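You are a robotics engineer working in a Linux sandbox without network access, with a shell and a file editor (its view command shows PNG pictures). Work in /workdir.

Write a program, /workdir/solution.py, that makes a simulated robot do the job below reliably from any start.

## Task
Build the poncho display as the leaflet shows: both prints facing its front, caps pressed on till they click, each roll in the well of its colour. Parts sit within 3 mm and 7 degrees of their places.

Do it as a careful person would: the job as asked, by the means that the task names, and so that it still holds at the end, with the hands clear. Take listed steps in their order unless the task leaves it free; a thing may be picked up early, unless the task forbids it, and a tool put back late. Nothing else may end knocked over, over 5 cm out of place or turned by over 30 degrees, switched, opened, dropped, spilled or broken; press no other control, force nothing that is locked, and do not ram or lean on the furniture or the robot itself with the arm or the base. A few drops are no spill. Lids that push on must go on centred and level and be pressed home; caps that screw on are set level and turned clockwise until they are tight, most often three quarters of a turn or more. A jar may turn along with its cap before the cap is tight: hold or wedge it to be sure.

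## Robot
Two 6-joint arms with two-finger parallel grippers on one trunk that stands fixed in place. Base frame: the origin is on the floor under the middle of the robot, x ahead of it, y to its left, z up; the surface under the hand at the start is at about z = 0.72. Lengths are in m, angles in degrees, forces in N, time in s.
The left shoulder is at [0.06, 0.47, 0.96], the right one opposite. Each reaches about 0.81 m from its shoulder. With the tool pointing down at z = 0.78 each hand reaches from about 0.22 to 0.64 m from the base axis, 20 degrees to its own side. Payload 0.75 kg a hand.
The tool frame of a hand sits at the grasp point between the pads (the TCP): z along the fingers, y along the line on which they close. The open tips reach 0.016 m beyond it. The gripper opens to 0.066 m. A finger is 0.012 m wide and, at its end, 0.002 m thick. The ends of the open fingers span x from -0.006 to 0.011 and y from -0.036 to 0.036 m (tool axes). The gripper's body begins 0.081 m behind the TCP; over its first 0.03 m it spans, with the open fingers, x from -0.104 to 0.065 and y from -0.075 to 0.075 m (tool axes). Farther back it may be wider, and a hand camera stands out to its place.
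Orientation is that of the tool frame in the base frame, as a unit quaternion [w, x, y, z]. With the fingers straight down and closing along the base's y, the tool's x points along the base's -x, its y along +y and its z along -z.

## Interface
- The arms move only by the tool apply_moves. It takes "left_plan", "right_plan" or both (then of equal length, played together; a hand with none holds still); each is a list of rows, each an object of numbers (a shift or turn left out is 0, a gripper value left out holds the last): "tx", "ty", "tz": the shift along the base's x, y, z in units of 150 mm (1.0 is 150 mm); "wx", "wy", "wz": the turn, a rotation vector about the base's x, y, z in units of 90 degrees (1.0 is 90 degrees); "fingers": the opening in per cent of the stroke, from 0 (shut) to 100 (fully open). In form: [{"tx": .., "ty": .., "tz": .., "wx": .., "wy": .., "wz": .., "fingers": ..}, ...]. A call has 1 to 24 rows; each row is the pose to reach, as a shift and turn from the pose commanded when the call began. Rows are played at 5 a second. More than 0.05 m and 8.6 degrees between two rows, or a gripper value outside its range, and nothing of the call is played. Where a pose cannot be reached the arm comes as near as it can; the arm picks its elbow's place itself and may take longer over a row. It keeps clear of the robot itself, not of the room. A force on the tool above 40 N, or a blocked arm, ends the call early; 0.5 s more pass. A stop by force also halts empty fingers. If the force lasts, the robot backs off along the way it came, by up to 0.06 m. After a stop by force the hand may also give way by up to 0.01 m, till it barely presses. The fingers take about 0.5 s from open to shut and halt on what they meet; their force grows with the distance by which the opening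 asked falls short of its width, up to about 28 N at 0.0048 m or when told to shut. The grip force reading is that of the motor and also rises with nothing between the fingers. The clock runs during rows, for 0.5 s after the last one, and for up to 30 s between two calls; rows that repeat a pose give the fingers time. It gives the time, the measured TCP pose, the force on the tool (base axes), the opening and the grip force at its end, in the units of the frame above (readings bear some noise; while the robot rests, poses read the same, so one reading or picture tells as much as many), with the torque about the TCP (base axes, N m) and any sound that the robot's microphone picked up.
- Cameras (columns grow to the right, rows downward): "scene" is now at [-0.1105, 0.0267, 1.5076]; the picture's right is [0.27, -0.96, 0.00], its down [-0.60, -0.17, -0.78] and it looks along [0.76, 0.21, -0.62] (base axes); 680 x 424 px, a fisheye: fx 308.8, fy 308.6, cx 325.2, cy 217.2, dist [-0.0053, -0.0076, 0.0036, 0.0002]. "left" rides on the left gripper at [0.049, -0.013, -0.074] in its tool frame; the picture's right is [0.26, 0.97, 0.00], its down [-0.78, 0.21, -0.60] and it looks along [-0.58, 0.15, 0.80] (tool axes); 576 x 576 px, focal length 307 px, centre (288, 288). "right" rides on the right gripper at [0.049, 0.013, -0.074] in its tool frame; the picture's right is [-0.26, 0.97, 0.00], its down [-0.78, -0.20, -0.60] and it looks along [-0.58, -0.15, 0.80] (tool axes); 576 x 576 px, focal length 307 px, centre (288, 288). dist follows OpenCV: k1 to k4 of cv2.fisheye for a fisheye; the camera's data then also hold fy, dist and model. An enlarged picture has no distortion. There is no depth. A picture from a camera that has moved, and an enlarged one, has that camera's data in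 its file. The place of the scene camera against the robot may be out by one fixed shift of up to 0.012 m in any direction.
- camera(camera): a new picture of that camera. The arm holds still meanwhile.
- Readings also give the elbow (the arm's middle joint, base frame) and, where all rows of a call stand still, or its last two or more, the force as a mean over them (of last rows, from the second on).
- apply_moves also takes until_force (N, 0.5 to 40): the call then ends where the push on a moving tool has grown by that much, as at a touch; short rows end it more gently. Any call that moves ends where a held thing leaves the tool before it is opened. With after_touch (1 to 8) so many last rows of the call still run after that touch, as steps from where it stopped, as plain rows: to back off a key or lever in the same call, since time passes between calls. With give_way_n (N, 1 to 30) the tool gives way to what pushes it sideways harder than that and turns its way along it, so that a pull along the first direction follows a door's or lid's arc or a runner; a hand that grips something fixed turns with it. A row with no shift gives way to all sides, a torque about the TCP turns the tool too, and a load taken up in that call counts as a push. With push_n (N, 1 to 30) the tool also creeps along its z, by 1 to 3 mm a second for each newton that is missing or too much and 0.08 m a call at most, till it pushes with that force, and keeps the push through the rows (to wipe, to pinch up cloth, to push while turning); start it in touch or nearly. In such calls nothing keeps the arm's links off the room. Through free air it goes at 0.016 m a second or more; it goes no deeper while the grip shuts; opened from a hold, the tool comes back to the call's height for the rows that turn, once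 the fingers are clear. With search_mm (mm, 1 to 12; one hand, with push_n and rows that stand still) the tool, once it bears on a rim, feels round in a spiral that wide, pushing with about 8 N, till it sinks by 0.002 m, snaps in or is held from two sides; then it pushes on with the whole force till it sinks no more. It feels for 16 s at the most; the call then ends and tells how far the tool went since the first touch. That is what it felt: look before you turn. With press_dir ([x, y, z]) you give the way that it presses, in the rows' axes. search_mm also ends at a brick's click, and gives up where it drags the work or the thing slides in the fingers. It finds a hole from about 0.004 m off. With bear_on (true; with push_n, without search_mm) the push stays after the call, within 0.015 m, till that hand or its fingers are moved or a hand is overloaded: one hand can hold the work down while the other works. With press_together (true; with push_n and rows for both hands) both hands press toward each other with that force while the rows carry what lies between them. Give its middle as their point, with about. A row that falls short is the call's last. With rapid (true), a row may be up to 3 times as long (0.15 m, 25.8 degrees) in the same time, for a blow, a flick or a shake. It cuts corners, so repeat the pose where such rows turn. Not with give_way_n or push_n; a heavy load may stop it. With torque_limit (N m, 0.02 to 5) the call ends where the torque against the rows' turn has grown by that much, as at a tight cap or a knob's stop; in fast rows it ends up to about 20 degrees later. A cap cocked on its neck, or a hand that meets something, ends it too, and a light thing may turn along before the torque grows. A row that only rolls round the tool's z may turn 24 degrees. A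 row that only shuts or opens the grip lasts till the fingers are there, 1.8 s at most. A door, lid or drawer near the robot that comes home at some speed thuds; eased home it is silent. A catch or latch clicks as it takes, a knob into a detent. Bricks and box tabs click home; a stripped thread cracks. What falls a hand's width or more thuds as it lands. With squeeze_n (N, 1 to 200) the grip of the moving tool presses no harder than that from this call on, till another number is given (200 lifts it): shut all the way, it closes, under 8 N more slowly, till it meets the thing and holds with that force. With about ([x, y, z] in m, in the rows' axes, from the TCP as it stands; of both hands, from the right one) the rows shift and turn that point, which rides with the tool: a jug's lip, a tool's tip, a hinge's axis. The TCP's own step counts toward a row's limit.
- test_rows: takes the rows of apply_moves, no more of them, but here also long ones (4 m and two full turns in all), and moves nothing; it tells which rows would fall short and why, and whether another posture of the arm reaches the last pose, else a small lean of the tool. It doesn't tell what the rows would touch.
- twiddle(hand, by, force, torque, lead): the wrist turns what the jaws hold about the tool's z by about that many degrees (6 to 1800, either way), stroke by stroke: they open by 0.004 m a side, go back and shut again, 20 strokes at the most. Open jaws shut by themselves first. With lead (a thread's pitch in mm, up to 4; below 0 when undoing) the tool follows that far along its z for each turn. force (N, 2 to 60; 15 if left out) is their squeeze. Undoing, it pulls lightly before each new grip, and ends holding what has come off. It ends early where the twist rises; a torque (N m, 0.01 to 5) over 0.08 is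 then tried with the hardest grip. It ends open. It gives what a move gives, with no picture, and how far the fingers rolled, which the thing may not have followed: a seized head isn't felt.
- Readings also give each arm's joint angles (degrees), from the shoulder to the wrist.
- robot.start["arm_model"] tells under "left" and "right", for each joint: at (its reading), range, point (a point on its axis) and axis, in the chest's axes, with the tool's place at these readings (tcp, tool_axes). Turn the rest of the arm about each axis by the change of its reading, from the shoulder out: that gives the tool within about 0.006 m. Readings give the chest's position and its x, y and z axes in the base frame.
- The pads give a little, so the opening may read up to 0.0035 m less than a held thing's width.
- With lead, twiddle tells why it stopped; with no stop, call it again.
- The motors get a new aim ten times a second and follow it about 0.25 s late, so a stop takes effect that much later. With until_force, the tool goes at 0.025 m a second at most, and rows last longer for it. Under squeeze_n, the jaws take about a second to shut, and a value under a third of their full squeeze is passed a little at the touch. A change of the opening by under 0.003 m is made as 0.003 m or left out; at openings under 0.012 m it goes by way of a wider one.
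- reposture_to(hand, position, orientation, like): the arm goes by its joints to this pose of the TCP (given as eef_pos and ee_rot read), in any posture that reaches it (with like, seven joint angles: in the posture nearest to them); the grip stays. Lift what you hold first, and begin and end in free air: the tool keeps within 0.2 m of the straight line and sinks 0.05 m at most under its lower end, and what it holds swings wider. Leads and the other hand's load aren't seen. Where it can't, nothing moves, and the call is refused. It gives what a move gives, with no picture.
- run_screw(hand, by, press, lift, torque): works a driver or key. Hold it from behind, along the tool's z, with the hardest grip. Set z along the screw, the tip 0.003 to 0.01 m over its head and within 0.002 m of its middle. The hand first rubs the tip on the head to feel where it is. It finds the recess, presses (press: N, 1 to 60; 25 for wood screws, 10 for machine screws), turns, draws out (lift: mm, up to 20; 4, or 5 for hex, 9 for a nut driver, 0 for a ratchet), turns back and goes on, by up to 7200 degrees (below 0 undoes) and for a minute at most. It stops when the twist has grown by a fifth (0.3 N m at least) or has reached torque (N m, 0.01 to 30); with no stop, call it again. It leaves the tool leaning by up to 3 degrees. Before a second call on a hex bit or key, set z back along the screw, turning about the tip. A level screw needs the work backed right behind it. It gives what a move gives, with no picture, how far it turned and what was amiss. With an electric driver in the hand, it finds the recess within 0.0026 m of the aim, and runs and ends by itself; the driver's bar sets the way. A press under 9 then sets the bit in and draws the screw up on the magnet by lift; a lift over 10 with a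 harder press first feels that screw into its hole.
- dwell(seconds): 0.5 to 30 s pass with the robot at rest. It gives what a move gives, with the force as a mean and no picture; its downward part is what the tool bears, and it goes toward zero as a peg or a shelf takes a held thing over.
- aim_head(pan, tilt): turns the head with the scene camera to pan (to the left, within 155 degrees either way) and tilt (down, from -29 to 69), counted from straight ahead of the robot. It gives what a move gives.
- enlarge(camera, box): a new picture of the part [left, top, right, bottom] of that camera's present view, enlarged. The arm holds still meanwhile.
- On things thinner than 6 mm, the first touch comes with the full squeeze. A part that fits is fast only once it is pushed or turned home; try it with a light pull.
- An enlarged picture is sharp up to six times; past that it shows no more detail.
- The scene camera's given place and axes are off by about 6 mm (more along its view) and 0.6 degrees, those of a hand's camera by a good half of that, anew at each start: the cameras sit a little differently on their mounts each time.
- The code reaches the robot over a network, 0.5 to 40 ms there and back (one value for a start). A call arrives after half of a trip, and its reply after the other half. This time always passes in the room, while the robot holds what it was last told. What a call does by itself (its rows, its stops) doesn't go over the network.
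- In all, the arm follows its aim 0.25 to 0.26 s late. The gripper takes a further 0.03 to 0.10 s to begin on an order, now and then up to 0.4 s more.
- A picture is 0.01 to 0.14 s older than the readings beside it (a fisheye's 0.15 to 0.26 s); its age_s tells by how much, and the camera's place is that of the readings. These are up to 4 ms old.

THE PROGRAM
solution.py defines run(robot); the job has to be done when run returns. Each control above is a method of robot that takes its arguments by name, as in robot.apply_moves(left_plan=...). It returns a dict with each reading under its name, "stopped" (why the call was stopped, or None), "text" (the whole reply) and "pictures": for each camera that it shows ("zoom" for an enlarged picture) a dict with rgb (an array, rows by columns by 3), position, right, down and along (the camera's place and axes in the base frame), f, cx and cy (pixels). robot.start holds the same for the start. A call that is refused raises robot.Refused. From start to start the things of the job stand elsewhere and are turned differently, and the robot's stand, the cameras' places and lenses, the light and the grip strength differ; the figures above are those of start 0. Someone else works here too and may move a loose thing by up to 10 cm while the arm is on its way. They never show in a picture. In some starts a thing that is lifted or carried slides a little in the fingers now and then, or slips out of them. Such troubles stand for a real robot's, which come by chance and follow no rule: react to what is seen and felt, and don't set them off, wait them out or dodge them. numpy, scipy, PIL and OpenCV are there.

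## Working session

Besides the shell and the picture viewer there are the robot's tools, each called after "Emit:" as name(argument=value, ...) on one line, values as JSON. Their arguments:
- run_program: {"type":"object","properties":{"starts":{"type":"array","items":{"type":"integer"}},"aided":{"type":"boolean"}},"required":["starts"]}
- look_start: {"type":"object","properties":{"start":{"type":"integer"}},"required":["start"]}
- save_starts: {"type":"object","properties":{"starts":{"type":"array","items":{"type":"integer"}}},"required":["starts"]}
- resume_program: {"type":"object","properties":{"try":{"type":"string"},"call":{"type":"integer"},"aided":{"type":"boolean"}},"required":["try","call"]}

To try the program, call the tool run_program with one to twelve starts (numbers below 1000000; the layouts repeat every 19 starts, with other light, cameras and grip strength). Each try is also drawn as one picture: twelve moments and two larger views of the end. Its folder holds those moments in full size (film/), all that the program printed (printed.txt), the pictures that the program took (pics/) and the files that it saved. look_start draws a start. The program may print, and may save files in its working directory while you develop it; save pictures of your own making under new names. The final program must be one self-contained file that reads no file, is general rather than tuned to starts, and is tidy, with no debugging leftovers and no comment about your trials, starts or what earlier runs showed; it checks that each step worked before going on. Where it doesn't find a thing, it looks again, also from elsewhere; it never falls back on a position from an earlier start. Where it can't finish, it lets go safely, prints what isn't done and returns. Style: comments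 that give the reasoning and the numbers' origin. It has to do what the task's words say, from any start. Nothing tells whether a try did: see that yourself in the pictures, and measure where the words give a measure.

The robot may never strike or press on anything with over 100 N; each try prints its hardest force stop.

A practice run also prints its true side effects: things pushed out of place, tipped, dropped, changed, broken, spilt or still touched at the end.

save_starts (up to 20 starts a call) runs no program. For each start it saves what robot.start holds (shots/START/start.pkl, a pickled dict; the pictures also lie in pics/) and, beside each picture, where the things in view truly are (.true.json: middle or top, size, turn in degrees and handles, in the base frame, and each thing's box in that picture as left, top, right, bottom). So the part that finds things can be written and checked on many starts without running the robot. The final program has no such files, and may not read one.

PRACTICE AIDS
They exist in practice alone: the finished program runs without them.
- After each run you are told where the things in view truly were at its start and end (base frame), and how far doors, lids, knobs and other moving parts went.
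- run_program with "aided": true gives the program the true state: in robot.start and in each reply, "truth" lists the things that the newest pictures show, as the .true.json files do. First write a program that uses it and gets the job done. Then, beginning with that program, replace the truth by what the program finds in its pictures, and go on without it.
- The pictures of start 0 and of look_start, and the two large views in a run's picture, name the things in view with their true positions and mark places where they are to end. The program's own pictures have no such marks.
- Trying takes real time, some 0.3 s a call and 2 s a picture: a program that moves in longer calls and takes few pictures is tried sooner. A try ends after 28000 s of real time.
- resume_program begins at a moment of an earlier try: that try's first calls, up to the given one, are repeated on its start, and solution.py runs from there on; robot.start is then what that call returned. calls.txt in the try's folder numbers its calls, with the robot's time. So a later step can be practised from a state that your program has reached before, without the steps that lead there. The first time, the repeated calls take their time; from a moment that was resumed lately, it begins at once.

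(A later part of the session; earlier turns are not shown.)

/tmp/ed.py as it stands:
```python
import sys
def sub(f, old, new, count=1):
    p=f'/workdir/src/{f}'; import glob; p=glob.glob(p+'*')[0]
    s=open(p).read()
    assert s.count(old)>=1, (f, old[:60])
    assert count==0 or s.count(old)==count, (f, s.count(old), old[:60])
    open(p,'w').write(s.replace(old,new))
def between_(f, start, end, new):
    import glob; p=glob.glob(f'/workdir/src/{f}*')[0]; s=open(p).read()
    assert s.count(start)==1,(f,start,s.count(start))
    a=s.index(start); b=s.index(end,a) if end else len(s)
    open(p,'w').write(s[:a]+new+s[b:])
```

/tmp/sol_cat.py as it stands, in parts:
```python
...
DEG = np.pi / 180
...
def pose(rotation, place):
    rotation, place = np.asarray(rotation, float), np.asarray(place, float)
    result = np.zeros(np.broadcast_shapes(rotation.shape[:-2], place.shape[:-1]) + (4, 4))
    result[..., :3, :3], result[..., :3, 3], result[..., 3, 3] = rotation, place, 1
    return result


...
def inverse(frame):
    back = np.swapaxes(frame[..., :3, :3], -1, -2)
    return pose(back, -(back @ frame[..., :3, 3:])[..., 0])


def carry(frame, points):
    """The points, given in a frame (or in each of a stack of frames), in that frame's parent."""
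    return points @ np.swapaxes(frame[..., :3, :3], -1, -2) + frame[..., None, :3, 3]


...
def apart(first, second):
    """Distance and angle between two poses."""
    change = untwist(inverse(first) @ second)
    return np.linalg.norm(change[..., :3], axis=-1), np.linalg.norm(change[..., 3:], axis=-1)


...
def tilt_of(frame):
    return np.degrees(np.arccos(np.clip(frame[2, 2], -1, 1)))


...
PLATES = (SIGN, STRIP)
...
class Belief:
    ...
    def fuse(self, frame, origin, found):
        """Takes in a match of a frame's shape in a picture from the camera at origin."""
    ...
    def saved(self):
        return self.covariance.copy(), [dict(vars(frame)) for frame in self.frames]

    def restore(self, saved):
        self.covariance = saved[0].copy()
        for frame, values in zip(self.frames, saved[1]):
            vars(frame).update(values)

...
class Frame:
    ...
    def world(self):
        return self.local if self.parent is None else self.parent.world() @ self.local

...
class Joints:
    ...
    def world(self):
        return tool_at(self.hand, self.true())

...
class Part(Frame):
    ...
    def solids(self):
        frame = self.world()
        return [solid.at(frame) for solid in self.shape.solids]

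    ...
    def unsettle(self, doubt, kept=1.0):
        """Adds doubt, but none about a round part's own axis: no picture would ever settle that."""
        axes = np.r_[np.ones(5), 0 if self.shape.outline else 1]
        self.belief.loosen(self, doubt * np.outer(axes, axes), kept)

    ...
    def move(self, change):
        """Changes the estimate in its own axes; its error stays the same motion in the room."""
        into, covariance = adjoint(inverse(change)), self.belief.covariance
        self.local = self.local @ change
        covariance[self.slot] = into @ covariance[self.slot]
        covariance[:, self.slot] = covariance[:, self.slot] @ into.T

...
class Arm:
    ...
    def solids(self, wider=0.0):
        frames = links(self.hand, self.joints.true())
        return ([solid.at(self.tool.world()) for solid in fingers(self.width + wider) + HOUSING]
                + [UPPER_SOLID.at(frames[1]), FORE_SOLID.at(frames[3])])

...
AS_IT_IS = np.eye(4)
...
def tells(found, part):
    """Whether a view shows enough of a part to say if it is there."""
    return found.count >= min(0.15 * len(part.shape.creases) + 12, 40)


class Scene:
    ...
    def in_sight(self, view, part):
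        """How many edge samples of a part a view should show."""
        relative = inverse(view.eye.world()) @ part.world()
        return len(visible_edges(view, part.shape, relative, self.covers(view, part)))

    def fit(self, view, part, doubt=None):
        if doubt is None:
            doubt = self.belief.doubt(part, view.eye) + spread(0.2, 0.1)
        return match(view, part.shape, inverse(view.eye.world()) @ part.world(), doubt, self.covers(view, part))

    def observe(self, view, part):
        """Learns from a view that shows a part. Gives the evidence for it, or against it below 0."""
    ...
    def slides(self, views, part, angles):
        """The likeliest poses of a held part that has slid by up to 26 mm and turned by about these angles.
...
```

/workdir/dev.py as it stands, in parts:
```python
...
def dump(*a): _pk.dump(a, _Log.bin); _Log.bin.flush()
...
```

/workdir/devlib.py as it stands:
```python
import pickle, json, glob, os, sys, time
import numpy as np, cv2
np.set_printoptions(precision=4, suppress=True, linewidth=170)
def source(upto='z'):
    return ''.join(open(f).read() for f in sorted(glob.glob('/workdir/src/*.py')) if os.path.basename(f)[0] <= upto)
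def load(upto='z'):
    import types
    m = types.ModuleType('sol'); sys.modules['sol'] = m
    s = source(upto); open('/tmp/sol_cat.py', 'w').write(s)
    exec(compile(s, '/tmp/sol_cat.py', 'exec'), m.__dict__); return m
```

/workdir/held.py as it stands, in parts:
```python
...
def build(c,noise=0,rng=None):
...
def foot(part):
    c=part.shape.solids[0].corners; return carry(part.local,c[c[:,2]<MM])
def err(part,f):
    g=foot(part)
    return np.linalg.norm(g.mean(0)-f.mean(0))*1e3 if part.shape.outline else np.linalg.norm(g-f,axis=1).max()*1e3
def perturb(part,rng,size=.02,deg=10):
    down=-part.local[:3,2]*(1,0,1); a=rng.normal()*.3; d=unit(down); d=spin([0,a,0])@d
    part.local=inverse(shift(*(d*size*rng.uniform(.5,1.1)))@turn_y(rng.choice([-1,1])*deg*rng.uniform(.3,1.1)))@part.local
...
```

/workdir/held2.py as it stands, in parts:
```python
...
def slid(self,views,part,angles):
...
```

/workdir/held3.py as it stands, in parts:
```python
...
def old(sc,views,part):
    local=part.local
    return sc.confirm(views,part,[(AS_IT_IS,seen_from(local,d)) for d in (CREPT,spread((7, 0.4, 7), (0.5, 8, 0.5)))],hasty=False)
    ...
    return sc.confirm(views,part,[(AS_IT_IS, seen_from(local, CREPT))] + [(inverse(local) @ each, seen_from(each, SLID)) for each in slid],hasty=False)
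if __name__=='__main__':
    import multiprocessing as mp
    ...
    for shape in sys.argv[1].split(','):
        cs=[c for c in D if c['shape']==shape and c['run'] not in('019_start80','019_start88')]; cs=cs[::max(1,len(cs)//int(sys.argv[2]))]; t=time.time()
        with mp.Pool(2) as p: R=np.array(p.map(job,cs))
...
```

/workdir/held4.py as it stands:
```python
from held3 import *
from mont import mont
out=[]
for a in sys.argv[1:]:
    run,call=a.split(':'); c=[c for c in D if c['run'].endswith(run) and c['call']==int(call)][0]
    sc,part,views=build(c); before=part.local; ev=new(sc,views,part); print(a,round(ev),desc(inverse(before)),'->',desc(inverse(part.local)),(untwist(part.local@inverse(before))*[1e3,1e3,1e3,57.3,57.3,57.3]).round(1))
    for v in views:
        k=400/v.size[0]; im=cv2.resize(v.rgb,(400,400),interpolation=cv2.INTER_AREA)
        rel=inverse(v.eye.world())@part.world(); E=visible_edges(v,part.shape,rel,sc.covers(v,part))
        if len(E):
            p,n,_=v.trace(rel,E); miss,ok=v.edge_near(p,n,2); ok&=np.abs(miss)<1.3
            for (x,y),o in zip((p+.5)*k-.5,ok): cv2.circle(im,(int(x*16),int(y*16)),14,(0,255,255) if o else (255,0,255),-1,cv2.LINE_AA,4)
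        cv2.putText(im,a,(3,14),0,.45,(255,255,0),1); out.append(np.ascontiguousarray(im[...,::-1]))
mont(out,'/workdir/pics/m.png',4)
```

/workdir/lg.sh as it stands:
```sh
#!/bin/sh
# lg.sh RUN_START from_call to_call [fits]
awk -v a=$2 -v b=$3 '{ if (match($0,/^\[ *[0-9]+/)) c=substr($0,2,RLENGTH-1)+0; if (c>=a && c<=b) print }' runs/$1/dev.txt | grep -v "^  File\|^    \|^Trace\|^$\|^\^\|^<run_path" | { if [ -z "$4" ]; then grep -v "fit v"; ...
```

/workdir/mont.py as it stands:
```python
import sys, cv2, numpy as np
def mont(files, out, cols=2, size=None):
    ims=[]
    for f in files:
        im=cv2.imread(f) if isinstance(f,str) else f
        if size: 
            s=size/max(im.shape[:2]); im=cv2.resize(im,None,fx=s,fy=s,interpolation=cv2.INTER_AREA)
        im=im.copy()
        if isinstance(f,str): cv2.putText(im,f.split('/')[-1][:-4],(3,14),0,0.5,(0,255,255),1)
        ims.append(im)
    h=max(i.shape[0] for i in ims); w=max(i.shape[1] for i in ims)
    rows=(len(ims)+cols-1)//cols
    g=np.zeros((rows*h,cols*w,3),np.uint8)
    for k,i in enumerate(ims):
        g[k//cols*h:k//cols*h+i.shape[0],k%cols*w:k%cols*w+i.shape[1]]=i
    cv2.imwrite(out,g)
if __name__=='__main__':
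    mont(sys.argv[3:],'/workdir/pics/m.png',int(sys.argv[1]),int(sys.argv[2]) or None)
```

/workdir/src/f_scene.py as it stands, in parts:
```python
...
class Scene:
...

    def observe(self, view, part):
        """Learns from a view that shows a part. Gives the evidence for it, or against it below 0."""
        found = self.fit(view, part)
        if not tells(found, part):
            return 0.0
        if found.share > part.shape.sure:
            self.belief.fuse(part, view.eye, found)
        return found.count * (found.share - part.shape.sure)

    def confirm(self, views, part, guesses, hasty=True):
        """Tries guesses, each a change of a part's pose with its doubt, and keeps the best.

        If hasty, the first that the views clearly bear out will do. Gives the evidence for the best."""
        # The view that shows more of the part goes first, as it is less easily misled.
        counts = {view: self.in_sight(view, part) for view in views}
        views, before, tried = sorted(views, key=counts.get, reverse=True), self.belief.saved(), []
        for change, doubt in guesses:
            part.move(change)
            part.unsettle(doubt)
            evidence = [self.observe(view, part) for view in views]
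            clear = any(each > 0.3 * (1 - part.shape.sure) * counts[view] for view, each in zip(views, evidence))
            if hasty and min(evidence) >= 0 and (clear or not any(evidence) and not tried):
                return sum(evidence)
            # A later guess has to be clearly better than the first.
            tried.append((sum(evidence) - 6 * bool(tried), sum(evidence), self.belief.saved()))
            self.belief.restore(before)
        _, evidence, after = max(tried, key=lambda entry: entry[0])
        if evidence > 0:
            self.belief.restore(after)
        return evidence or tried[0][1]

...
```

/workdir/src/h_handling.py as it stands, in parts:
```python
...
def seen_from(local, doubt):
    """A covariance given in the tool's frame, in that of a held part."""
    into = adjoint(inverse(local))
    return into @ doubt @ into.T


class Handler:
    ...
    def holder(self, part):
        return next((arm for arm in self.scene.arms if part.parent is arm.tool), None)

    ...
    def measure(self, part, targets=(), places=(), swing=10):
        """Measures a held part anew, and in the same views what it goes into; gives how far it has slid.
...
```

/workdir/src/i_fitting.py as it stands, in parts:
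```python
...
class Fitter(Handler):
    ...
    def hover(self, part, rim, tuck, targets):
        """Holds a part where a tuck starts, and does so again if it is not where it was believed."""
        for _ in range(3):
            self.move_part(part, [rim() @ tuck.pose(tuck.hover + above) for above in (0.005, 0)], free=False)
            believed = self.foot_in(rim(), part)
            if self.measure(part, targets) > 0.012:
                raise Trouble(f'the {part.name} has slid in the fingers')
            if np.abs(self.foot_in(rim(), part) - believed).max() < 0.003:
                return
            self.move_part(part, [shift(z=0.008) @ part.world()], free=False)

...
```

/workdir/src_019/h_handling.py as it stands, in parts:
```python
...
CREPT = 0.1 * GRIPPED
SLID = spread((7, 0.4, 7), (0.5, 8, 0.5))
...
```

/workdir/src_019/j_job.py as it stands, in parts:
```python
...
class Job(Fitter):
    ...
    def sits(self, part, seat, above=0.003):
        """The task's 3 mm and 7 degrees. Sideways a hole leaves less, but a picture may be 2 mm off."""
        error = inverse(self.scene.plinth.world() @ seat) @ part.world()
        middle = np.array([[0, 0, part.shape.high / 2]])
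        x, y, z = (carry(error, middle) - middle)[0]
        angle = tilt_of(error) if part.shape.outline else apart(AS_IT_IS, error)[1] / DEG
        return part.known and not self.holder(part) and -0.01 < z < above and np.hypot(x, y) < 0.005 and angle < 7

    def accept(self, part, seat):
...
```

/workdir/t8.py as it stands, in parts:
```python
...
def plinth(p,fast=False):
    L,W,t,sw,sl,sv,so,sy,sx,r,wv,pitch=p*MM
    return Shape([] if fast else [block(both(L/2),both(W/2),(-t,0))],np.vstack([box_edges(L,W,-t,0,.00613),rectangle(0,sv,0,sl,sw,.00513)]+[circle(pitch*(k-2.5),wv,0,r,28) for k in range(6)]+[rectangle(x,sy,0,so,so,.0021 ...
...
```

View /workdir/pics/m.png

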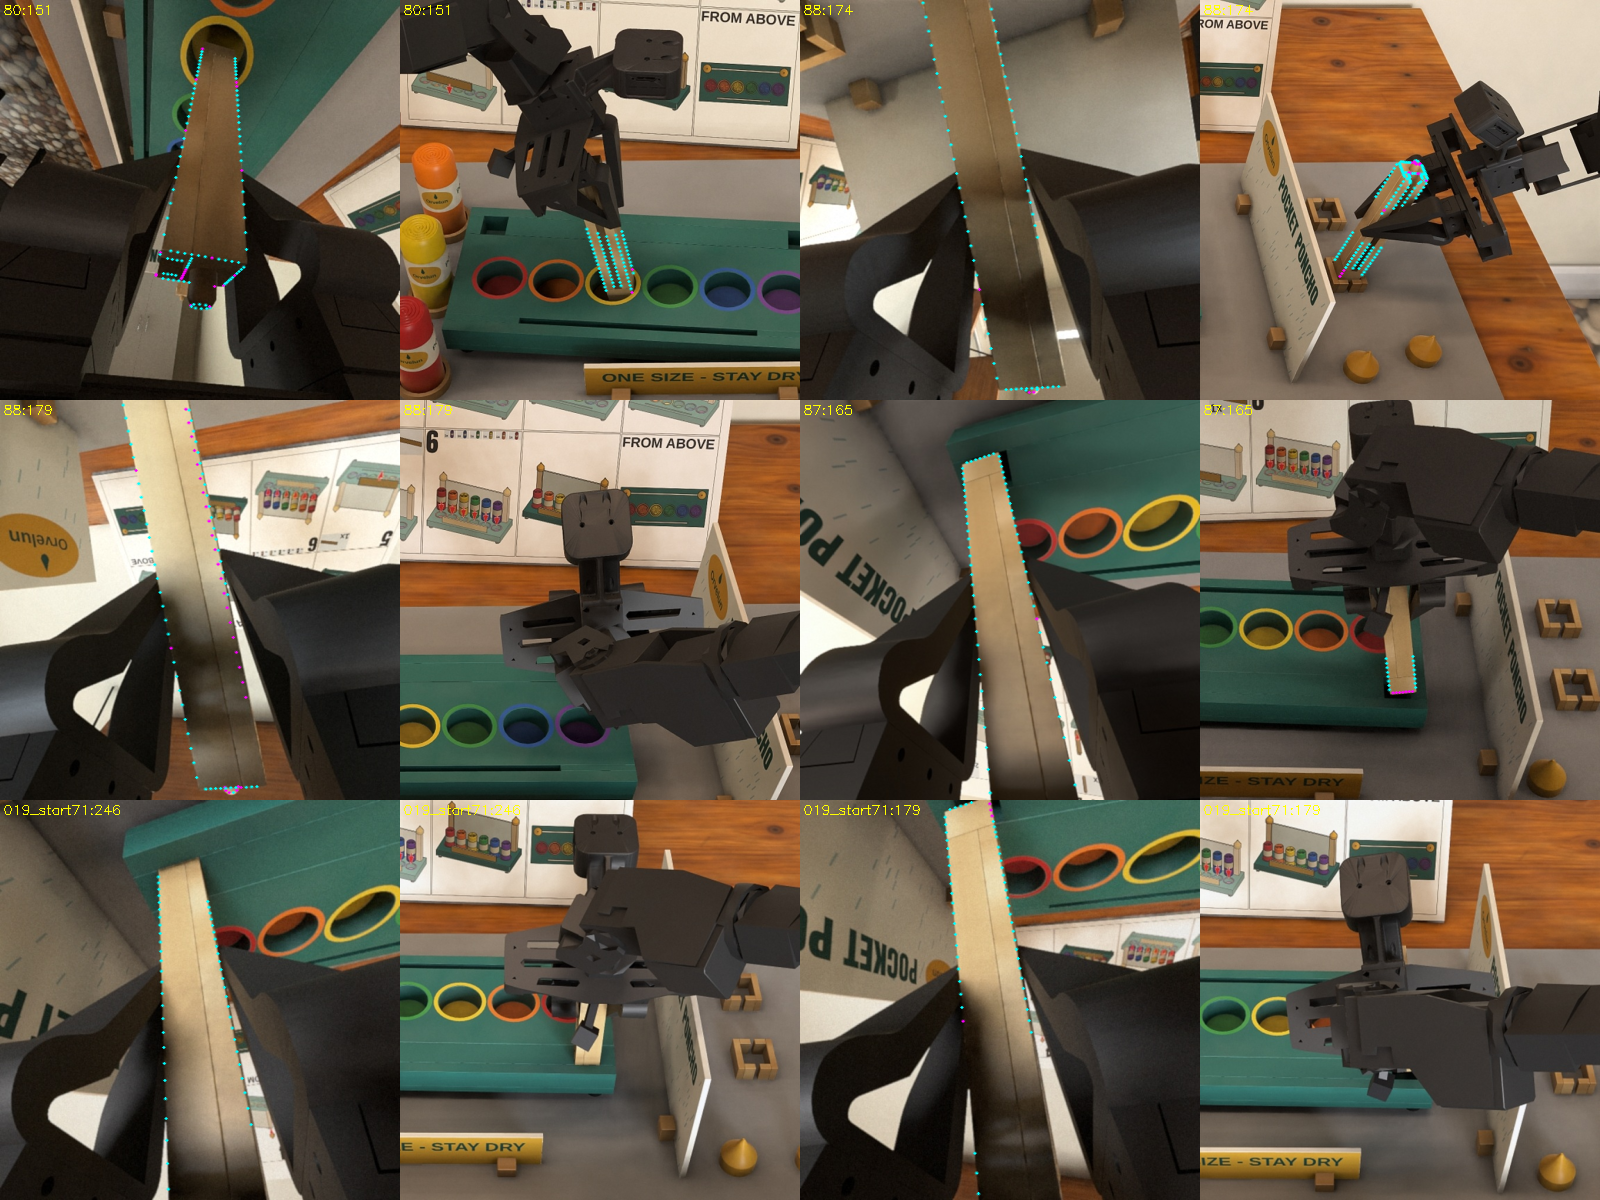

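```bash
cd /workdir && python3 held4.py 018_start61:247 019_start71:202 87:153 019_start55:191
```

```text
018_start61:247 49 x0 z89 l37 h91 -> x-0 z69 l38 h89 [-13.2  -0.6 -15.2  -0.9   1.1   0.5]
019_start71:202 26 x1 z94 l38 h-89 -> x1 z65 l49 h-90 [-22.4  -0.3 -18.5  -0.7  11.    0.8]
87:153 48 x-0 z86 l25 h-89 -> x-0 z90 l13 h-85 [ 15.8  -0.2   1.3   0.4 -11.7  -0.6]
019_start55:191 43 x-24 z123 l24 h0 -> x-24 z123 l24 h1 [ 0.1  0.1  0.3  0.5 -0.1 -0.3]
```

View /workdir/pics/m.png

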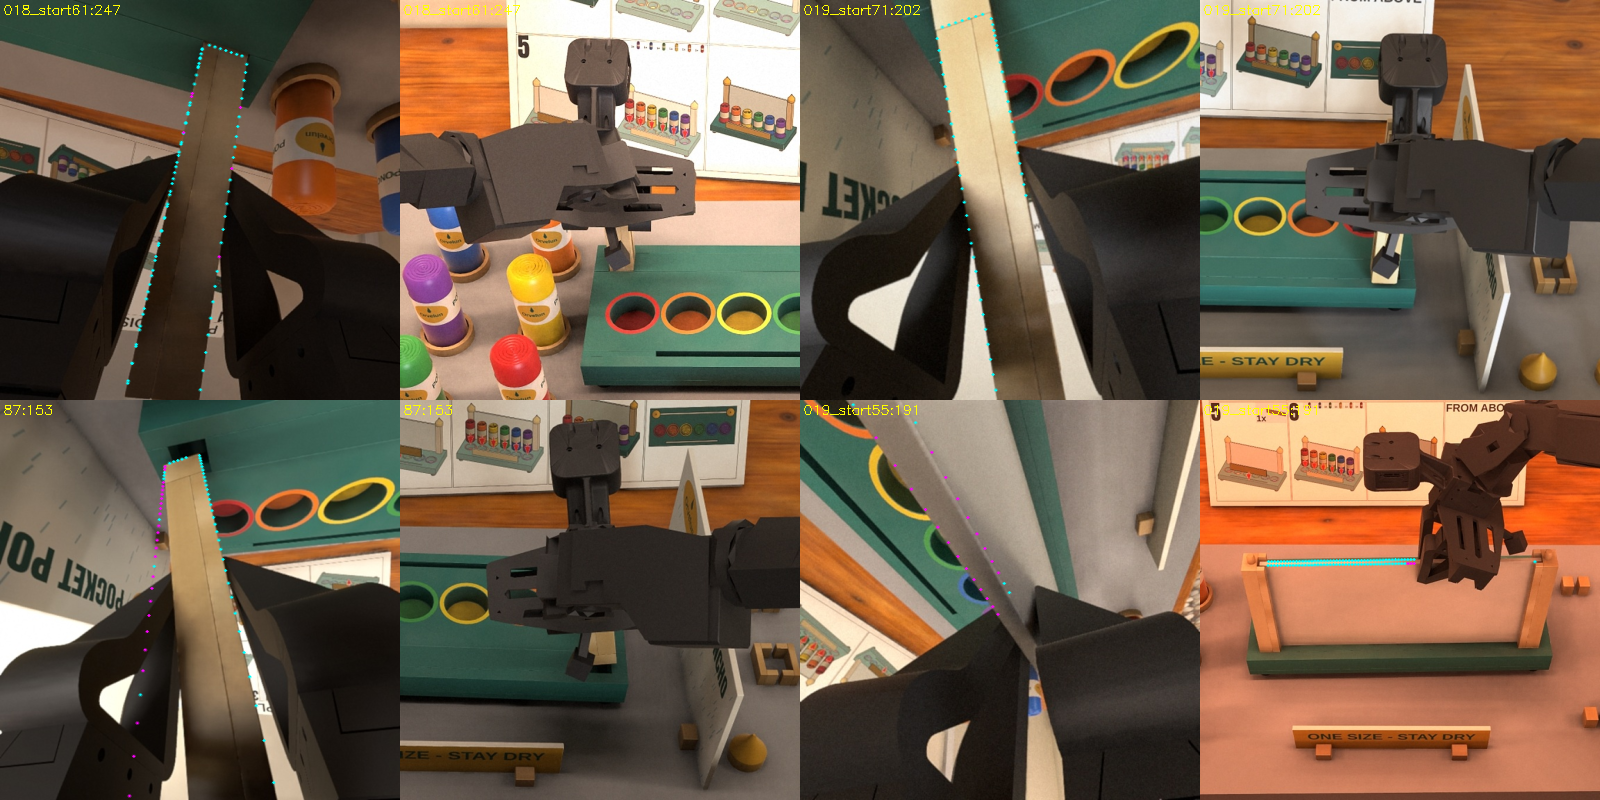

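```bash
cd /workdir && cat > held5.py <<'E'
from held3 import *
def hyps(sc,views,part,f):
    local=part.local; slid=sc.slides(views,part,(-10,0,10)); out=[]
    counts={v:sc.in_sight(v,part) for v in views}; vs=sorted(views,key=counts.get,reverse=True); before=sc.belief.saved()
    for change,doubt in [(AS_IT_IS, seen_from(local, CREPT))] + [(inverse(local) @ each, seen_from(each, SLID)) for each in slid]:
        part.move(change); part.unsettle(doubt); r={}
        for v in vs:
            m=sc.fit(v,part); t=tells(m,part)
            if t and m.share>part.shape.sure: sc.belief.fuse(part,v.eye,m)
            r[views.index(v)]=(m.count*t,m.share)
        out.append((r[0],r[1],err(part,f),np.abs(carry(part.local-local,part.shape.solids[0].corners)).max()*1e3)); sc.belief.restore(before)
    return out
if __name__=='__main__':
    import multiprocessing as mp
    def job(c):
        cv2.setNumThreads(1)
        sc,part,views=build(c); ev=old(sc,views,part); f=foot(part)
        sc,part,views=build(c); a=hyps(sc,views,part,f)
        sc,part,views=build(c); perturb(part,np.random.default_rng(c['call']),.008 if c['shape'] in('CAP','STRIP') else .02); b=hyps(sc,views,part,f)
        return dict(key=(c['run'],c['call']),shape=c['shape'],ev=ev,still=a,slid=b)
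    R=[]
    for shape,n in (('POST',85),('SIGN',45),('ROLL',45),('STRIP',40),('CAP',25)):
        cs=[c for c in D if c['shape']==shape and c['run'] not in('019_start80','019_start88')]; cs=cs[::max(1,len(cs)//n)]
        with mp.Pool(2) as p: R+=p.map(job,cs)
        pickle.dump(R,open('/tmp/hyps.pkl','wb')); print(shape,len(R),flush=True)
E
export OMP_NUM_THREADS=1 OPENBLAS_NUM_THREADS=1; nohup python3 held5.py > /tmp/held5.log 2>&1 &
cd /workdir; grep -n "STEP.*inspect" runs/019_start61/dev.txt; awk '/STEP.*inspect/{f=1} f' runs/019_start61/dev.txt | cut -c1-130 | head -30
```

```text
1153:[515   804s] STEP 20 inspect []
[515   804s] STEP 20 inspect []
[516   804s]    fit v228 s plinth n=307 share=0.62 d=[ 0.  -0.1 -0.   0.  -0.   0. ] 0.1s
[517   804s]    fit v229 s plinth n=283 share=0.92 d=[-0.1  0.4  0.1  0.  -0.   0.1] 0.1s
[517   804s] CONFIRM plinth 49 0.2s cpu
[517   804s]    fit v229 s post n=47 share=0.60 d=[-0.4 -0.3 -0.1  0.6  0.1  0. ] 0.0s
[517   804s]    fit v229 s post n=22 share=0.80 d=[-0.3 -0.1 -0.1  0.9  0.1 -0.4] 0.1s
[517   804s] CONFIRM post 5 0.1s cpu
[517   804s] SITS post True [ 0.2  0.1 -0.8  0.5  0.  -0.1] 0.0s cpu
[517   804s]    fit v229 s post n=65 share=0.80 d=[ 0.2 -0.2 -0.   0.2 -0.1 -0.2] 0.0s
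[517   804s] CONFIRM post 19 0.0s cpu
[517   804s] SITS post True [-0.2 -0.1 -0.1  0.2  0.2 -0.6] 0.0s cpu
[517   804s]    fit v229 s sign n=171 share=0.52 d=[-0.   0.1  0.1 -0.1 -0.   0. ] 0.1s
[517   804s]    fit v229 s sign n=170 share=0.51 d=[-0.   0.1  0.2 -0.  -0.   0. ] 0.1s
[517   804s] CONFIRM sign 3 0.2s cpu
[517   804s] SITS sign False [-4.1 -0.2 -0.1 -2.3 -0.2 -0.1] 0.0s cpu
[517   804s]    fit v229 s cap n=83 share=0.87 d=[-0.7  2.3  0.2 -0.9 -0.1  0.1] 0.0s
[517   804s] CONFIRM cap 31 0.1s cpu
[517   804s] SITS cap True [-0.5  1.  -0.6 -0.4 -0.1  0.1] 0.0s cpu
[517   804s]    fit v229 s cap n=88 share=0.85 d=[ 0.2 -0.2  0.2 -0.2 -0.   0.1] 0.0s
[517   804s] CONFIRM cap 31 0.1s cpu
[517   804s] SITS cap True [ 0.4 -0.8  0.1 -0.1  0.1 -0.5] 0.0s cpu
[517   804s]    fit v229 s strip n=154 share=0.97 d=[-0.   0.2  0.1  0.5 -0.  -0. ] 0.0s
[517   804s] CONFIRM strip 73 0.1s cpu
[517   804s] SITS strip True [-0.9  0.7  0.   0.6 -0.1 -0.1] 0.0s cpu
[517   804s]    fit v229 s purple roll n=130 share=0.78 d=[ 0.4 -0.3 -0.  -0.2  0.6 -0. ] 0.0s
[517   804s] CONFIRM purple roll 36 0.1s cpu
[517   804s] SITS purple roll True [ 0.   0.   1.4  0.1 -0.2 15. ] 0.0s cpu
[517   804s]    fit v229 s blue roll n=132 share=0.80 d=[-0.2 -0.1  0.   0.3 -0.  -0. ] 0.0s
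[517   804s] CONFIRM blue roll 40 0.1s cpu
[517   804s] SITS blue roll True [  0.9   0.4   0.7  -0.2   0.1 120. ] 0.0s cpu
```

```bash
cd /workdir && grep -n "TROUBLE\|FIND\|LOSE\|Trouble:\|STEP" runs/018_start57/dev.txt | cut -c1-150 | sed -n '28,60p'; c=$(grep "LOSE red" runs/018_start57/dev.txt | head -1 | sed 's/^\[ *\([0-9]*\).*/\1/'); ./lg.sh 018_start57 $((c-12)) $((c+1)) | cut -c1-130
```

```text
762:[379   579s] LOSE yellow roll at [0.452, 0.224, 0.732] yaw 0 tilt 11 0.0s cpu
763:[379   579s] TROUBLE ", line 2312, in fit_roll
776:<run_path>.Trouble: the yellow roll is not where it should be
789:[386   586s] FIND yellow roll at [0.452, 0.225, 0.729] yaw 0 tilt 0 0.7s cpu
868:[425   655s] STEP 14 fit_roll [1]
948:[467   734s] STEP 15 fit_roll [0]
993:[499   799s] LOSE red roll at [0.462, -0.123, 0.779] yaw 14 tilt 8 0.0s cpu
994:[499   799s] TROUBLE to_plinth(self.rolls[well], ROLL_SEATS[well])
1007:<run_path>.Trouble: the red roll has left the fingers
1016:[506   810s] FIND red roll not found 0.1s cpu
1017:[506   810s] FIND red roll not found 0.1s cpu
1018:[506   810s] FIND red roll not found 0.1s cpu
1019:[506   810s] FIND red roll not found 0.1s cpu
1020:[506   810s] FIND red roll not found 0.1s cpu
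1026:[510   818s] FIND red roll at [0.461, -0.143, 0.729] yaw -0 tilt 1 0.7s cpu
1035:[515   833s] LOSE red roll at [0.461, -0.143, 0.729] yaw -0 tilt 1 0.0s cpu
1036:[515   833s] TROUBLE .py", line 2312, in fit_roll
1049:<run_path>.Trouble: the red roll is not where it should be
1057:[521   842s] FIND red roll not found 0.1s cpu
1058:[521   842s] FIND red roll not found 0.1s cpu
1059:[521   842s] FIND red roll not found 0.1s cpu
1060:[521   842s] FIND red roll not found 0.1s cpu
1061:[521   842s] FIND red roll not found 0.1s cpu
1070:[527   849s] FIND red roll not found 1.2s cpu
1077:[530   849s] FIND red roll not found 3.2s cpu
1084:[533   849s] FIND red roll not found 3.1s cpu
1088:[534   849s] FIND red roll at [0.466, -0.121, 0.752] yaw -0 tilt 1 1.0s cpu
1140:[558   897s] STEP 16 fit_roll [3]
1194:[583   943s] STEP 17 fit_roll [4]
1247:[606   980s] STEP 18 fit_roll [5]
1300:[628  1013s] STEP 19 withdraw []
1304:[631  1021s] STEP 20 inspect []
[487 774s] l move 6.2s to [0.279,0.411,1.094] err [-0.8 0.8 -0.2] w=57.4 F=[4.5,-1.8,1.9]
[489 781s] r move 7.5s to [0.309,0.058,0.816] err [-0.1 -1.3 -1.1] w=58.1 F=[-5.2,-7.3,6.6]
[491 781s] CONFIRM red roll 78
[492 784s] r move 2.5s to [0.31,0.106,0.804] err [0.6 -1. -0.4] w=58.1 F=[-5.1,-8.9,5.8]
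[493 786s] GRIP right 0 -> 35.9
[494 787s] r move 1.9s to [0.31,0.106,0.834] err [-1.4 -0.2 -3.1] w=35.9 F=[6.6,9.4,-11.7]
[496 787s] CONFIRM red roll 59 grip [x0 z75 lean76 head90] [72.1 0.6 19. ]
[498 797s] r move 9.8s to [0.465,-0.124,0.858] err [-0.3 -1.2 -0.6] w=33.9 F=[-11.0,-2.6,4.2]
[499 799s] r move 2.1s to [0.473,-0.122,0.853] err [-0.8 0.3 0. ] w=33.9 F=[-8.9,-3.8,4.9]
[499 799s] LOSE red roll at [0.462,-0.123,0.779] yaw 14 tilt 8
[499 799s] TROUBLE to_plinth(self.rolls[well],ROLL_SEATS[well])
[500 800s] GRIP right 46 -> 45.8
```

```bash
cd /workdir && cat runs/019_*/dev.txt | grep "CONFIRM.*roll.*grip" | sed 's/.*grip \[x[-0-9]* z\([0-9]*\) lean\([0-9]*\).*/\1/' | awk '{b=int($1/4)*4; c[b]++} END{for(k in c) print k,c[k]}' | sort -n | tr '\n' ';'; echo; grep -h "CONFIRM.*roll.*grip" runs/015_start4[015]/dev.txt | cut -c1-90 | awk '{split($0,a,"z"); if (a[2]+0>78) print}' | head -20; cat /tmp/held5.log
```

```text
56 2;60 38;64 5;72 88;76 38;80 8;84 12;
[366   640s] CONFIRM orange roll 70 grip [x1 z79 lean52 head105] [58.7 -0.  52.4] 1.7s cpu
[370   651s] CONFIRM orange roll 59 grip [x1 z79 lean52 head105] [58.5 -0.  52.7] 0.8s cpu
[375   660s] CONFIRM orange roll 40 grip [x1 z79 lean52 head105] [58.3  0.1 52.9] 1.3s cpu
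[457   820s] CONFIRM blue roll 70 grip [x1 z79 lean52 head-105] [58.8  0.1 52.7] 1.5s cpu
[462   831s] CONFIRM blue roll 65 grip [x1 z79 lean52 head-105] [58.7  0.2 52.7] 0.8s cpu
[467   840s] CONFIRM blue roll 38 grip [x1 z79 lean51 head-105] [58.7  0.2 52.6] 0.6s cpu
[325   551s] CONFIRM orange roll 83 grip [x1 z90 lean52 head180] [69.7  0.3 56.5] 2.7s cpu
[330   564s] CONFIRM orange roll 49 grip [x1 z90 lean51 head180] [69.2  0.1 57.2] 0.7s cpu
[335   572s] CONFIRM orange roll 34 grip [x1 z90 lean51 head180] [69.1  0.1 57.2] 0.5s cpu
[391   672s] CONFIRM yellow roll 35 grip [x-1 z87 lean64 head15] [77.1 -0.2 39.4] 3.5s cpu
[396   688s] CONFIRM yellow roll 46 grip [x-3 z87 lean64 head15] [76.6  0.  40.8] 0.7s cpu
[401   696s] CONFIRM yellow roll 34 grip [x-3 z87 lean64 head15] [76.3  0.2 41.6] 1.3s cpu
[375   593s] CONFIRM blue roll 71 grip [x0 z106 lean28 head45] [50.5  0.3 93.1] 2.1s cpu
[380   606s] CONFIRM blue roll 84 grip [x0 z106 lean28 head45] [50.6  0.2 93. ] 1.0s cpu
[385   616s] CONFIRM blue roll 61 grip [x0 z106 lean29 head45] [50.8  0.1 93.1] 0.9s cpu
```

```bash
cd /workdir && python3 - <<'E'
import sys; sys.path.insert(0,'/tmp')
from ed import *
between_('j_','    def sits(self','    def accept(','''    def sits(self, part, seat, above=0.003):
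        """The task's 3 mm and 7 degrees. Sideways a hole leaves less, but a picture may be 2 mm off.

        Along a plate it may be off by more, as the ends are hidden."""
        error = inverse(self.scene.plinth.world() @ seat) @ part.world()
        middle = np.array([[0, 0, part.shape.high / 2]])
        x, y, z = (carry(error, middle) - middle)[0] * (0.5 if part.shape in PLATES else 1, 1, 1)
        angle = tilt_of(error) if part.shape.outline else apart(AS_IT_IS, error)[1] / DEG
        return part.known and not self.holder(part) and -0.01 < z < above and np.hypot(x, y) < 0.005 and angle < 7

''')
E
sleep 560; cat /tmp/held5.log
```

```text
POST 87
SIGN 140
```

```bash
sleep 420; cat /tmp/held5.log
```

```text
POST 87
SIGN 140
ROLL 189
STRIP 236
CAP 263
```

```bash
cd /workdir && cat > held6.py <<'E'
import pickle,numpy as np
R=pickle.load(open('/tmp/hyps.pkl','rb'))
R=[r for r in R if r['key'] not in [('019_start94',175)] and not (r['key'][0]=='019_start71' and 175<r['key'][1]<225)]
def pooled(h): n=h[0][0]+h[1][0]; return (h[0][0]*h[0][1]+h[1][0]*h[1][1])/n if n else 1
def ev(h,t=.5): return sum(n*(s-t) for n,s in h[:2])
for sh in ('POST','SIGN','ROLL','STRIP','CAP'):
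    rs=[r for r in R if r['shape']==sh]
    print(sh,'still',np.percentile([pooled(r['still'][0]) for r in rs],[0,5,10,25,50]).round(2),'slid(err>4)',np.percentile([pooled(r['slid'][0]) for r in rs if r['slid'][0][2]>4] or [0],[50,75,90,95,100]).round(2))
def choose(hs,clear,t,margin):
    if pooled(hs[0])>clear: return hs[0]
    k=np.argmax([ev(h,t)-margin*(i>0) for i,h in enumerate(hs)]); return hs[k]
for clear,t,margin in [(1,.5,6),(.85,.5,6),(.8,.5,6),(.75,.5,6),(.7,.5,6),(1,.7,6),(1,.8,6),(.85,.7,6),(.8,.7,6),(.85,.8,4),(.9,.8,4),(.8,.8,4),(.8,.7,3),(.85,.9,4),(1,1,4)]:
    s=f'{clear} {t} {margin}: '
    for sh in ('POST','SIGN','ROLL','STRIP','CAP'):
        rs=[r for r in R if r['shape']==sh]
        a=[choose(r['still'],clear,t,margin) for r in rs]; b=[choose(r['slid'],clear,t,margin) for r in rs]
        # unnoticed: wrong by >4 mm and believed slide below 12 mm
        s+=f"{sh} {sum(h[2]>3 for h in a)}/{sum(h[2]>4 for h in b)}/{sum(h[2]>4 and h[3]<12 and ev(h)>=0 for h in b)}  "
    print(s)
E
python3 held6.py
```

```text
POST still [0.77 0.83 0.84 0.86 0.89] slid(err>4) [0.64 0.84 0.91 0.95 1.  ]
SIGN still [0.61 0.76 0.83 0.89 0.92] slid(err>4) [0.58 0.75 0.86 0.9  0.93]
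ROLL still [0.69 0.71 0.73 0.76 0.78] slid(err>4) [0.44 0.49 0.59 0.62 0.88]
STRIP still [0.9  0.92 0.94 0.96 0.97] slid(err>4) [0.69 0.82 0.92 0.92 0.93]
CAP still [0.68 0.71 0.72 0.75 0.79] slid(err>4) [0.31 0.32 0.34 0.34 0.34]
1 0.5 6: POST 2/21/13  SIGN 0/1/0  ROLL 1/1/1  STRIP 0/2/0  CAP 0/0/0  
0.85 0.5 6: POST 0/23/15  SIGN 1/6/0  ROLL 1/1/1  STRIP 1/5/1  CAP 0/0/0  
0.8 0.5 6: POST 0/29/21  SIGN 1/12/0  ROLL 1/1/1  STRIP 1/7/3  CAP 0/0/0  
0.75 0.5 6: POST 0/31/21  SIGN 1/14/0  ROLL 1/1/1  STRIP 1/7/3  CAP 0/0/0  
0.7 0.5 6: POST 0/34/23  SIGN 1/16/1  ROLL 1/1/1  STRIP 1/11/5  CAP 0/0/0  
1 0.7 6: POST 1/20/13  SIGN 0/1/0  ROLL 1/2/1  STRIP 0/3/0  CAP 0/0/0  
1 0.8 6: POST 1/22/16  SIGN 0/1/0  ROLL 1/2/1  STRIP 0/3/0  CAP 0/0/0  
0.85 0.7 6: POST 0/22/15  SIGN 1/6/0  ROLL 1/2/1  STRIP 1/5/1  CAP 0/0/0  
0.8 0.7 6: POST 0/28/21  SIGN 1/12/0  ROLL 1/2/1  STRIP 1/7/3  CAP 0/0/0  
0.85 0.8 4: POST 0/22/15  SIGN 1/6/0  ROLL 1/2/1  STRIP 1/5/1  CAP 0/0/0  
0.9 0.8 4: POST 1/20/14  SIGN 1/3/0  ROLL 1/2/1  STRIP 1/4/0  CAP 0/0/0  
0.8 0.8 4: POST 0/28/21  SIGN 1/12/0  ROLL 1/2/1  STRIP 1/7/3  CAP 0/0/0  
0.8 0.7 3: POST 0/28/21  SIGN 1/12/0  ROLL 1/2/1  STRIP 1/7/3  CAP 0/0/0  
0.85 0.9 4: POST 0/23/16  SIGN 1/6/0  ROLL 1/2/1  STRIP 1/5/1  CAP 0/0/0  
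1 1 4: POST 1/25/16  SIGN 0/1/0  ROLL 4/2/1  STRIP 0/3/0  CAP 0/0/0  
```

```bash
cd /workdir && cat >> held6.py <<'E'
print()
def f(h): return f"[{h[0][0]}:{h[0][1]:.2f} {h[1][0]}:{h[1][1]:.2f} e{h[2]:.0f} m{h[3]:.0f}]"
for r in R:
    if any(choose(r['still'],*a)[2]>3 for a in ((1,.5,6),(.85,.5,6),(1,.5,2))): print(r['shape'],r['key'],*map(f,r['still']))
print('post slid, missed')
for r in R:
    if r['shape']=='POST' and choose(r['slid'],1,.7,6)[2]>4: print(r['key'][1],*map(f,r['slid']))
E
python3 held6.py | tail -n +21
```

```text
POST ('018_start61', 247) [58:0.90 0:0.00 e0 m2] [61:0.90 0:0.00 e20 m17] [57:0.89 0:0.00 e18 m15] [123:0.90 0:0.00 e20 m17]
POST ('018_start75', 201) [52:0.82 0:0.00 e0 m2] [52:0.86 0:0.00 e1 m2] [53:0.87 0:0.18 e16 m16] [49:0.84 0:0.00 e3 m2]
POST ('019_start71', 246) [49:0.99 0:0.00 e0 m3] [50:0.98 0:0.00 e25 m23] [56:0.98 0:0.00 e20 m19] [61:0.87 0:0.00 e12 m12]
POST ('019_start87', 153) [67:0.93 0:0.00 e0 m2] [67:0.93 0:0.00 e0 m2] [67:0.93 0:0.00 e1 m2] [161:0.80 0:0.00 e9 m31]
SIGN ('019_start79', 175) [70:0.89 282:0.89 e0 m1] [71:0.91 282:0.89 e2 m3] [70:0.89 282:0.89 e1 m1] [70:0.95 282:0.89 e5 m5]
SIGN ('019_start90', 198) [63:0.86 250:0.91 e7 m19] [65:0.88 247:0.94 e2 m24] [67:0.87 245:0.94 e0 m25] [68:0.86 246:0.94 e1 m27]
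ROLL ('018_start64', 482) [120:0.82 0:0.00 e9 m4] [102:0.85 36:0.61 e26 m26] [120:0.80 0:0.00 e17 m11] [117:0.81 0:0.00 e30 m25]
STRIP ('018_start60', 338) [87:1.00 92:0.90 e9 m0] [87:1.00 98:0.98 e0 m7] [87:1.00 98:0.98 e0 m7] [87:1.00 108:0.83 e15 m18]
post slid, missed
172 [48:0.87 0:0.00 e20 m6] [56:0.87 0:0.00 e1 m23] [55:0.89 0:0.00 e3 m20] [55:0.89 0:0.00 e1 m22]
157 [56:0.95 0:0.00 e19 m5] [63:0.92 0:0.00 e1 m22] [63:0.92 0:0.00 e2 m23] [63:0.92 0:0.00 e0 m21]
247 [57:0.89 0:0.00 e18 m8] [62:0.91 0:0.00 e20 m9] [61:0.91 0:0.00 e21 m9] [57:0.83 0:0.00 e31 m16]
279 [48:0.90 0:0.31 e17 m5] [62:0.89 0:0.00 e0 m21] [60:0.91 0:0.00 e1 m22] [54:0.88 0:0.33 e18 m5]
166 [0:0.86 0:0.00 e15 m0] [0:0.84 0:0.00 e6 m18] [0:0.89 0:0.00 e11 m22] [0:0.88 0:0.00 e10 m8]
156 [47:0.78 0:0.00 e10 m5] [50:0.80 0:0.00 e0 m11] [49:0.81 0:0.00 e0 m12] [50:0.85 0:0.00 e4 m12]
165 [51:0.90 0:0.00 e17 m16] [54:0.96 0:0.00 e0 m26] [54:0.96 0:0.00 e0 m26] [51:0.97 0:0.00 e18 m18]
197 [57:0.88 0:0.00 e19 m12] [68:0.88 0:0.00 e2 m23] [75:0.83 0:0.00 e2 m23] [77:0.71 0:0.00 e14 m15]
181 [0:0.93 0:0.00 e19 m0] [0:0.99 0:0.00 e11 m15] [41:0.91 0:0.00 e17 m34] [0:0.99 0:0.00 e16 m13]
159 [0:0.97 0:0.00 e21 m0] [0:0.95 0:0.00 e2 m23] [0:0.97 0:0.00 e8 m15] [0:0.95 0:0.00 e3 m19]
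184 [41:0.95 0:0.00 e18 m8] [43:0.94 0:0.00 e2 m20] [42:0.92 0:0.00 e3 m24] [42:0.89 0:0.00 e8 m28]
153 [51:0.91 0:0.00 e17 m13] [54:0.93 0:0.00 e1 m26] [51:0.96 0:0.00 e18 m16] [51:0.96 0:0.00 e18 m16]
246 [47:0.97 0:0.00 e13 m14] [61:0.67 0:0.00 e28 m14] [50:0.96 0:0.00 e25 m20] [52:0.60 0:0.00 e24 m19]
156 [51:0.90 0:0.00 e5 m8] [54:0.89 0:0.00 e0 m13] [48:0.97 0:0.00 e19 m14] [54:0.91 0:0.00 e3 m12]
144 [47:0.82 0:0.00 e11 m7] [59:0.92 0:0.00 e5 m17] [61:0.94 0:0.00 e6 m17] [61:0.93 0:0.00 e5 m17]
164 [57:0.90 0:0.00 e14 m5] [71:0.87 0:0.00 e0 m16] [57:0.88 0:0.00 e12 m9] [59:0.88 0:0.00 e18 m11]
153 [61:0.91 0:0.00 e15 m18] [61:0.63 0:0.00 e43 m16] [64:0.54 0:0.00 e43 m17] [61:0.91 0:0.00 e16 m18]
165 [61:0.52 0:0.00 e27 m3] [99:0.95 0:0.98 e16 m21] [78:0.96 0:0.99 e0 m28] [66:0.97 0:0.99 e1 m28]
157 [49:0.94 0:0.00 e20 m5] [49:0.96 0:0.00 e19 m5] [50:0.95 0:0.00 e16 m7] [49:0.95 0:0.00 e7 m25]
156 [62:0.92 0:0.00 e11 m8] [69:0.94 0:0.00 e0 m14] [69:0.93 0:0.00 e1 m14] [69:0.92 0:0.00 e1 m14]
```

```bash
cd /workdir && python3 - <<'E'
import sys; sys.path.insert(0,'/tmp')
from ed import *
sub('f_','''    def observe(self, view, part):
        """Learns from a view that shows a part. Gives the evidence for it, or against it below 0."""''','''    def observe(self, view, part, most=np.inf):
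        """Learns from a view that shows a part. Gives the evidence for it, or against it below 0."""''')
sub('f_','return found.count * (found.share - part.shape.sure)','return min(found.count, most) * (found.share - part.shape.sure)')
sub('f_','''            evidence = [self.observe(view, part) for view in views]
''','''            # No guess is to win just because it would show more edges than the expected pose.
            evidence = [self.observe(view, part, counts[view] + 10) for view in views]
''')
sub('i_','''            if self.measure(part, targets) > 0.012:
                raise''','''            # One that has slid down unseen stands on something, which keeps the hand up.
            if believed[:, 2].min() > tuck.hover + 0.004 or self.measure(part, targets) > 0.012:
                raise''')
E
cat runs/019_*/dev.txt | grep -B0 "l move\|r move" | head -0; python3 - <<'E'
# z error of the hover moves so far
import re,glob,numpy as np
z=[]
for f in glob.glob('/workdir/runs/01[89]_*/dev.txt'):
    L=[l for l in open(f) if 'fit v' not in l]
    for i,l in enumerate(L[:-2]):
        m=re.search(r' move .*err \[ *(\S+) +(\S+) +(\S+?) *\]',l)
        if m and 'CONFIRM' in L[i+1] and 'grip' in L[i+1] and 'move' in L[i-1] and ('cap' not in L[i+1]): z.append((float(m[3]),f.split('/')[3],l[:11]))
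z.sort(); print(len(z),z[-6:])
E
(python3 dry.py 0 1 2 3 4 5 6 7 8 9 > /tmp/dry_a.log 2>&1 &) ; python3 dry.py 10 11 12 13 14 15 16 17 18 > /tmp/dry_b.log 2>&1; cut -c1-60 /tmp/dry_b.log
```

```text
268 [(7.7, '019_start80', '[232   389s'), (8.5, '019_start80', '[253   427s'), (11.5, '019_start80', '[236   394s'), (13.2, '019_start80', '[240   399s'), (13.7, '019_start80', '[247   414s'), (14.8, '019_start80', '[226   373s')]
Traceback (most recent call last):
  File "/workdir/dry.py", line 61, in <module>
    t=time.process_time(); j=make(i); j.build(); print(i,f's
                                      ~~~~~~~^^
  File "/tmp/sol_cat.py", line 2502, in build
    if not self.work_through(stage):
           ~~~~~~~~~~~~~~~~~^^^^^^^
  File "/tmp/sol_cat.py", line 2493, in work_through
    if not self.attempt(*task):
           ~~~~~~~~~~~~^^^^^^^
  File "/tmp/sol_cat.py", line 2468, in attempt
    task(*arguments)
    ~~~~^^^^^^^^^^^^
  File "/tmp/sol_cat.py", line 2386, in fit_post
    self.fit_into_plinth(self.nearest(self.scene.posts, (sel
    ~~~~~~~~~~~~~~~~~~~~^^^^^^^^^^^^^^^^^^^^^^^^^^^^^^^^^^^^
  File "/tmp/sol_cat.py", line 2377, in fit_into_plinth
    chosen = self.bring(part, self.berth_in_plinth(part, sea
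  File "/tmp/sol_cat.py", line 1987, in bring
    if self.measure(part) > 0.012:
       ~~~~~~~~~~~~^^^^^^
  File "/tmp/sol_cat.py", line 1898, in measure
    slid = self.scene.slides(views, part, range(-swing, swin
  File "/tmp/sol_cat.py", line 1181, in slides
    edges = visible_edges(view, part.shape, middle, hiding)
  File "/tmp/sol_cat.py", line 515, in visible_edges
    edges = edges[view.shows(carry(relative, edges[:, :3]))]
                  ^^^^^^^^^^
AttributeError: 'V' object has no attribute 'shows'
```

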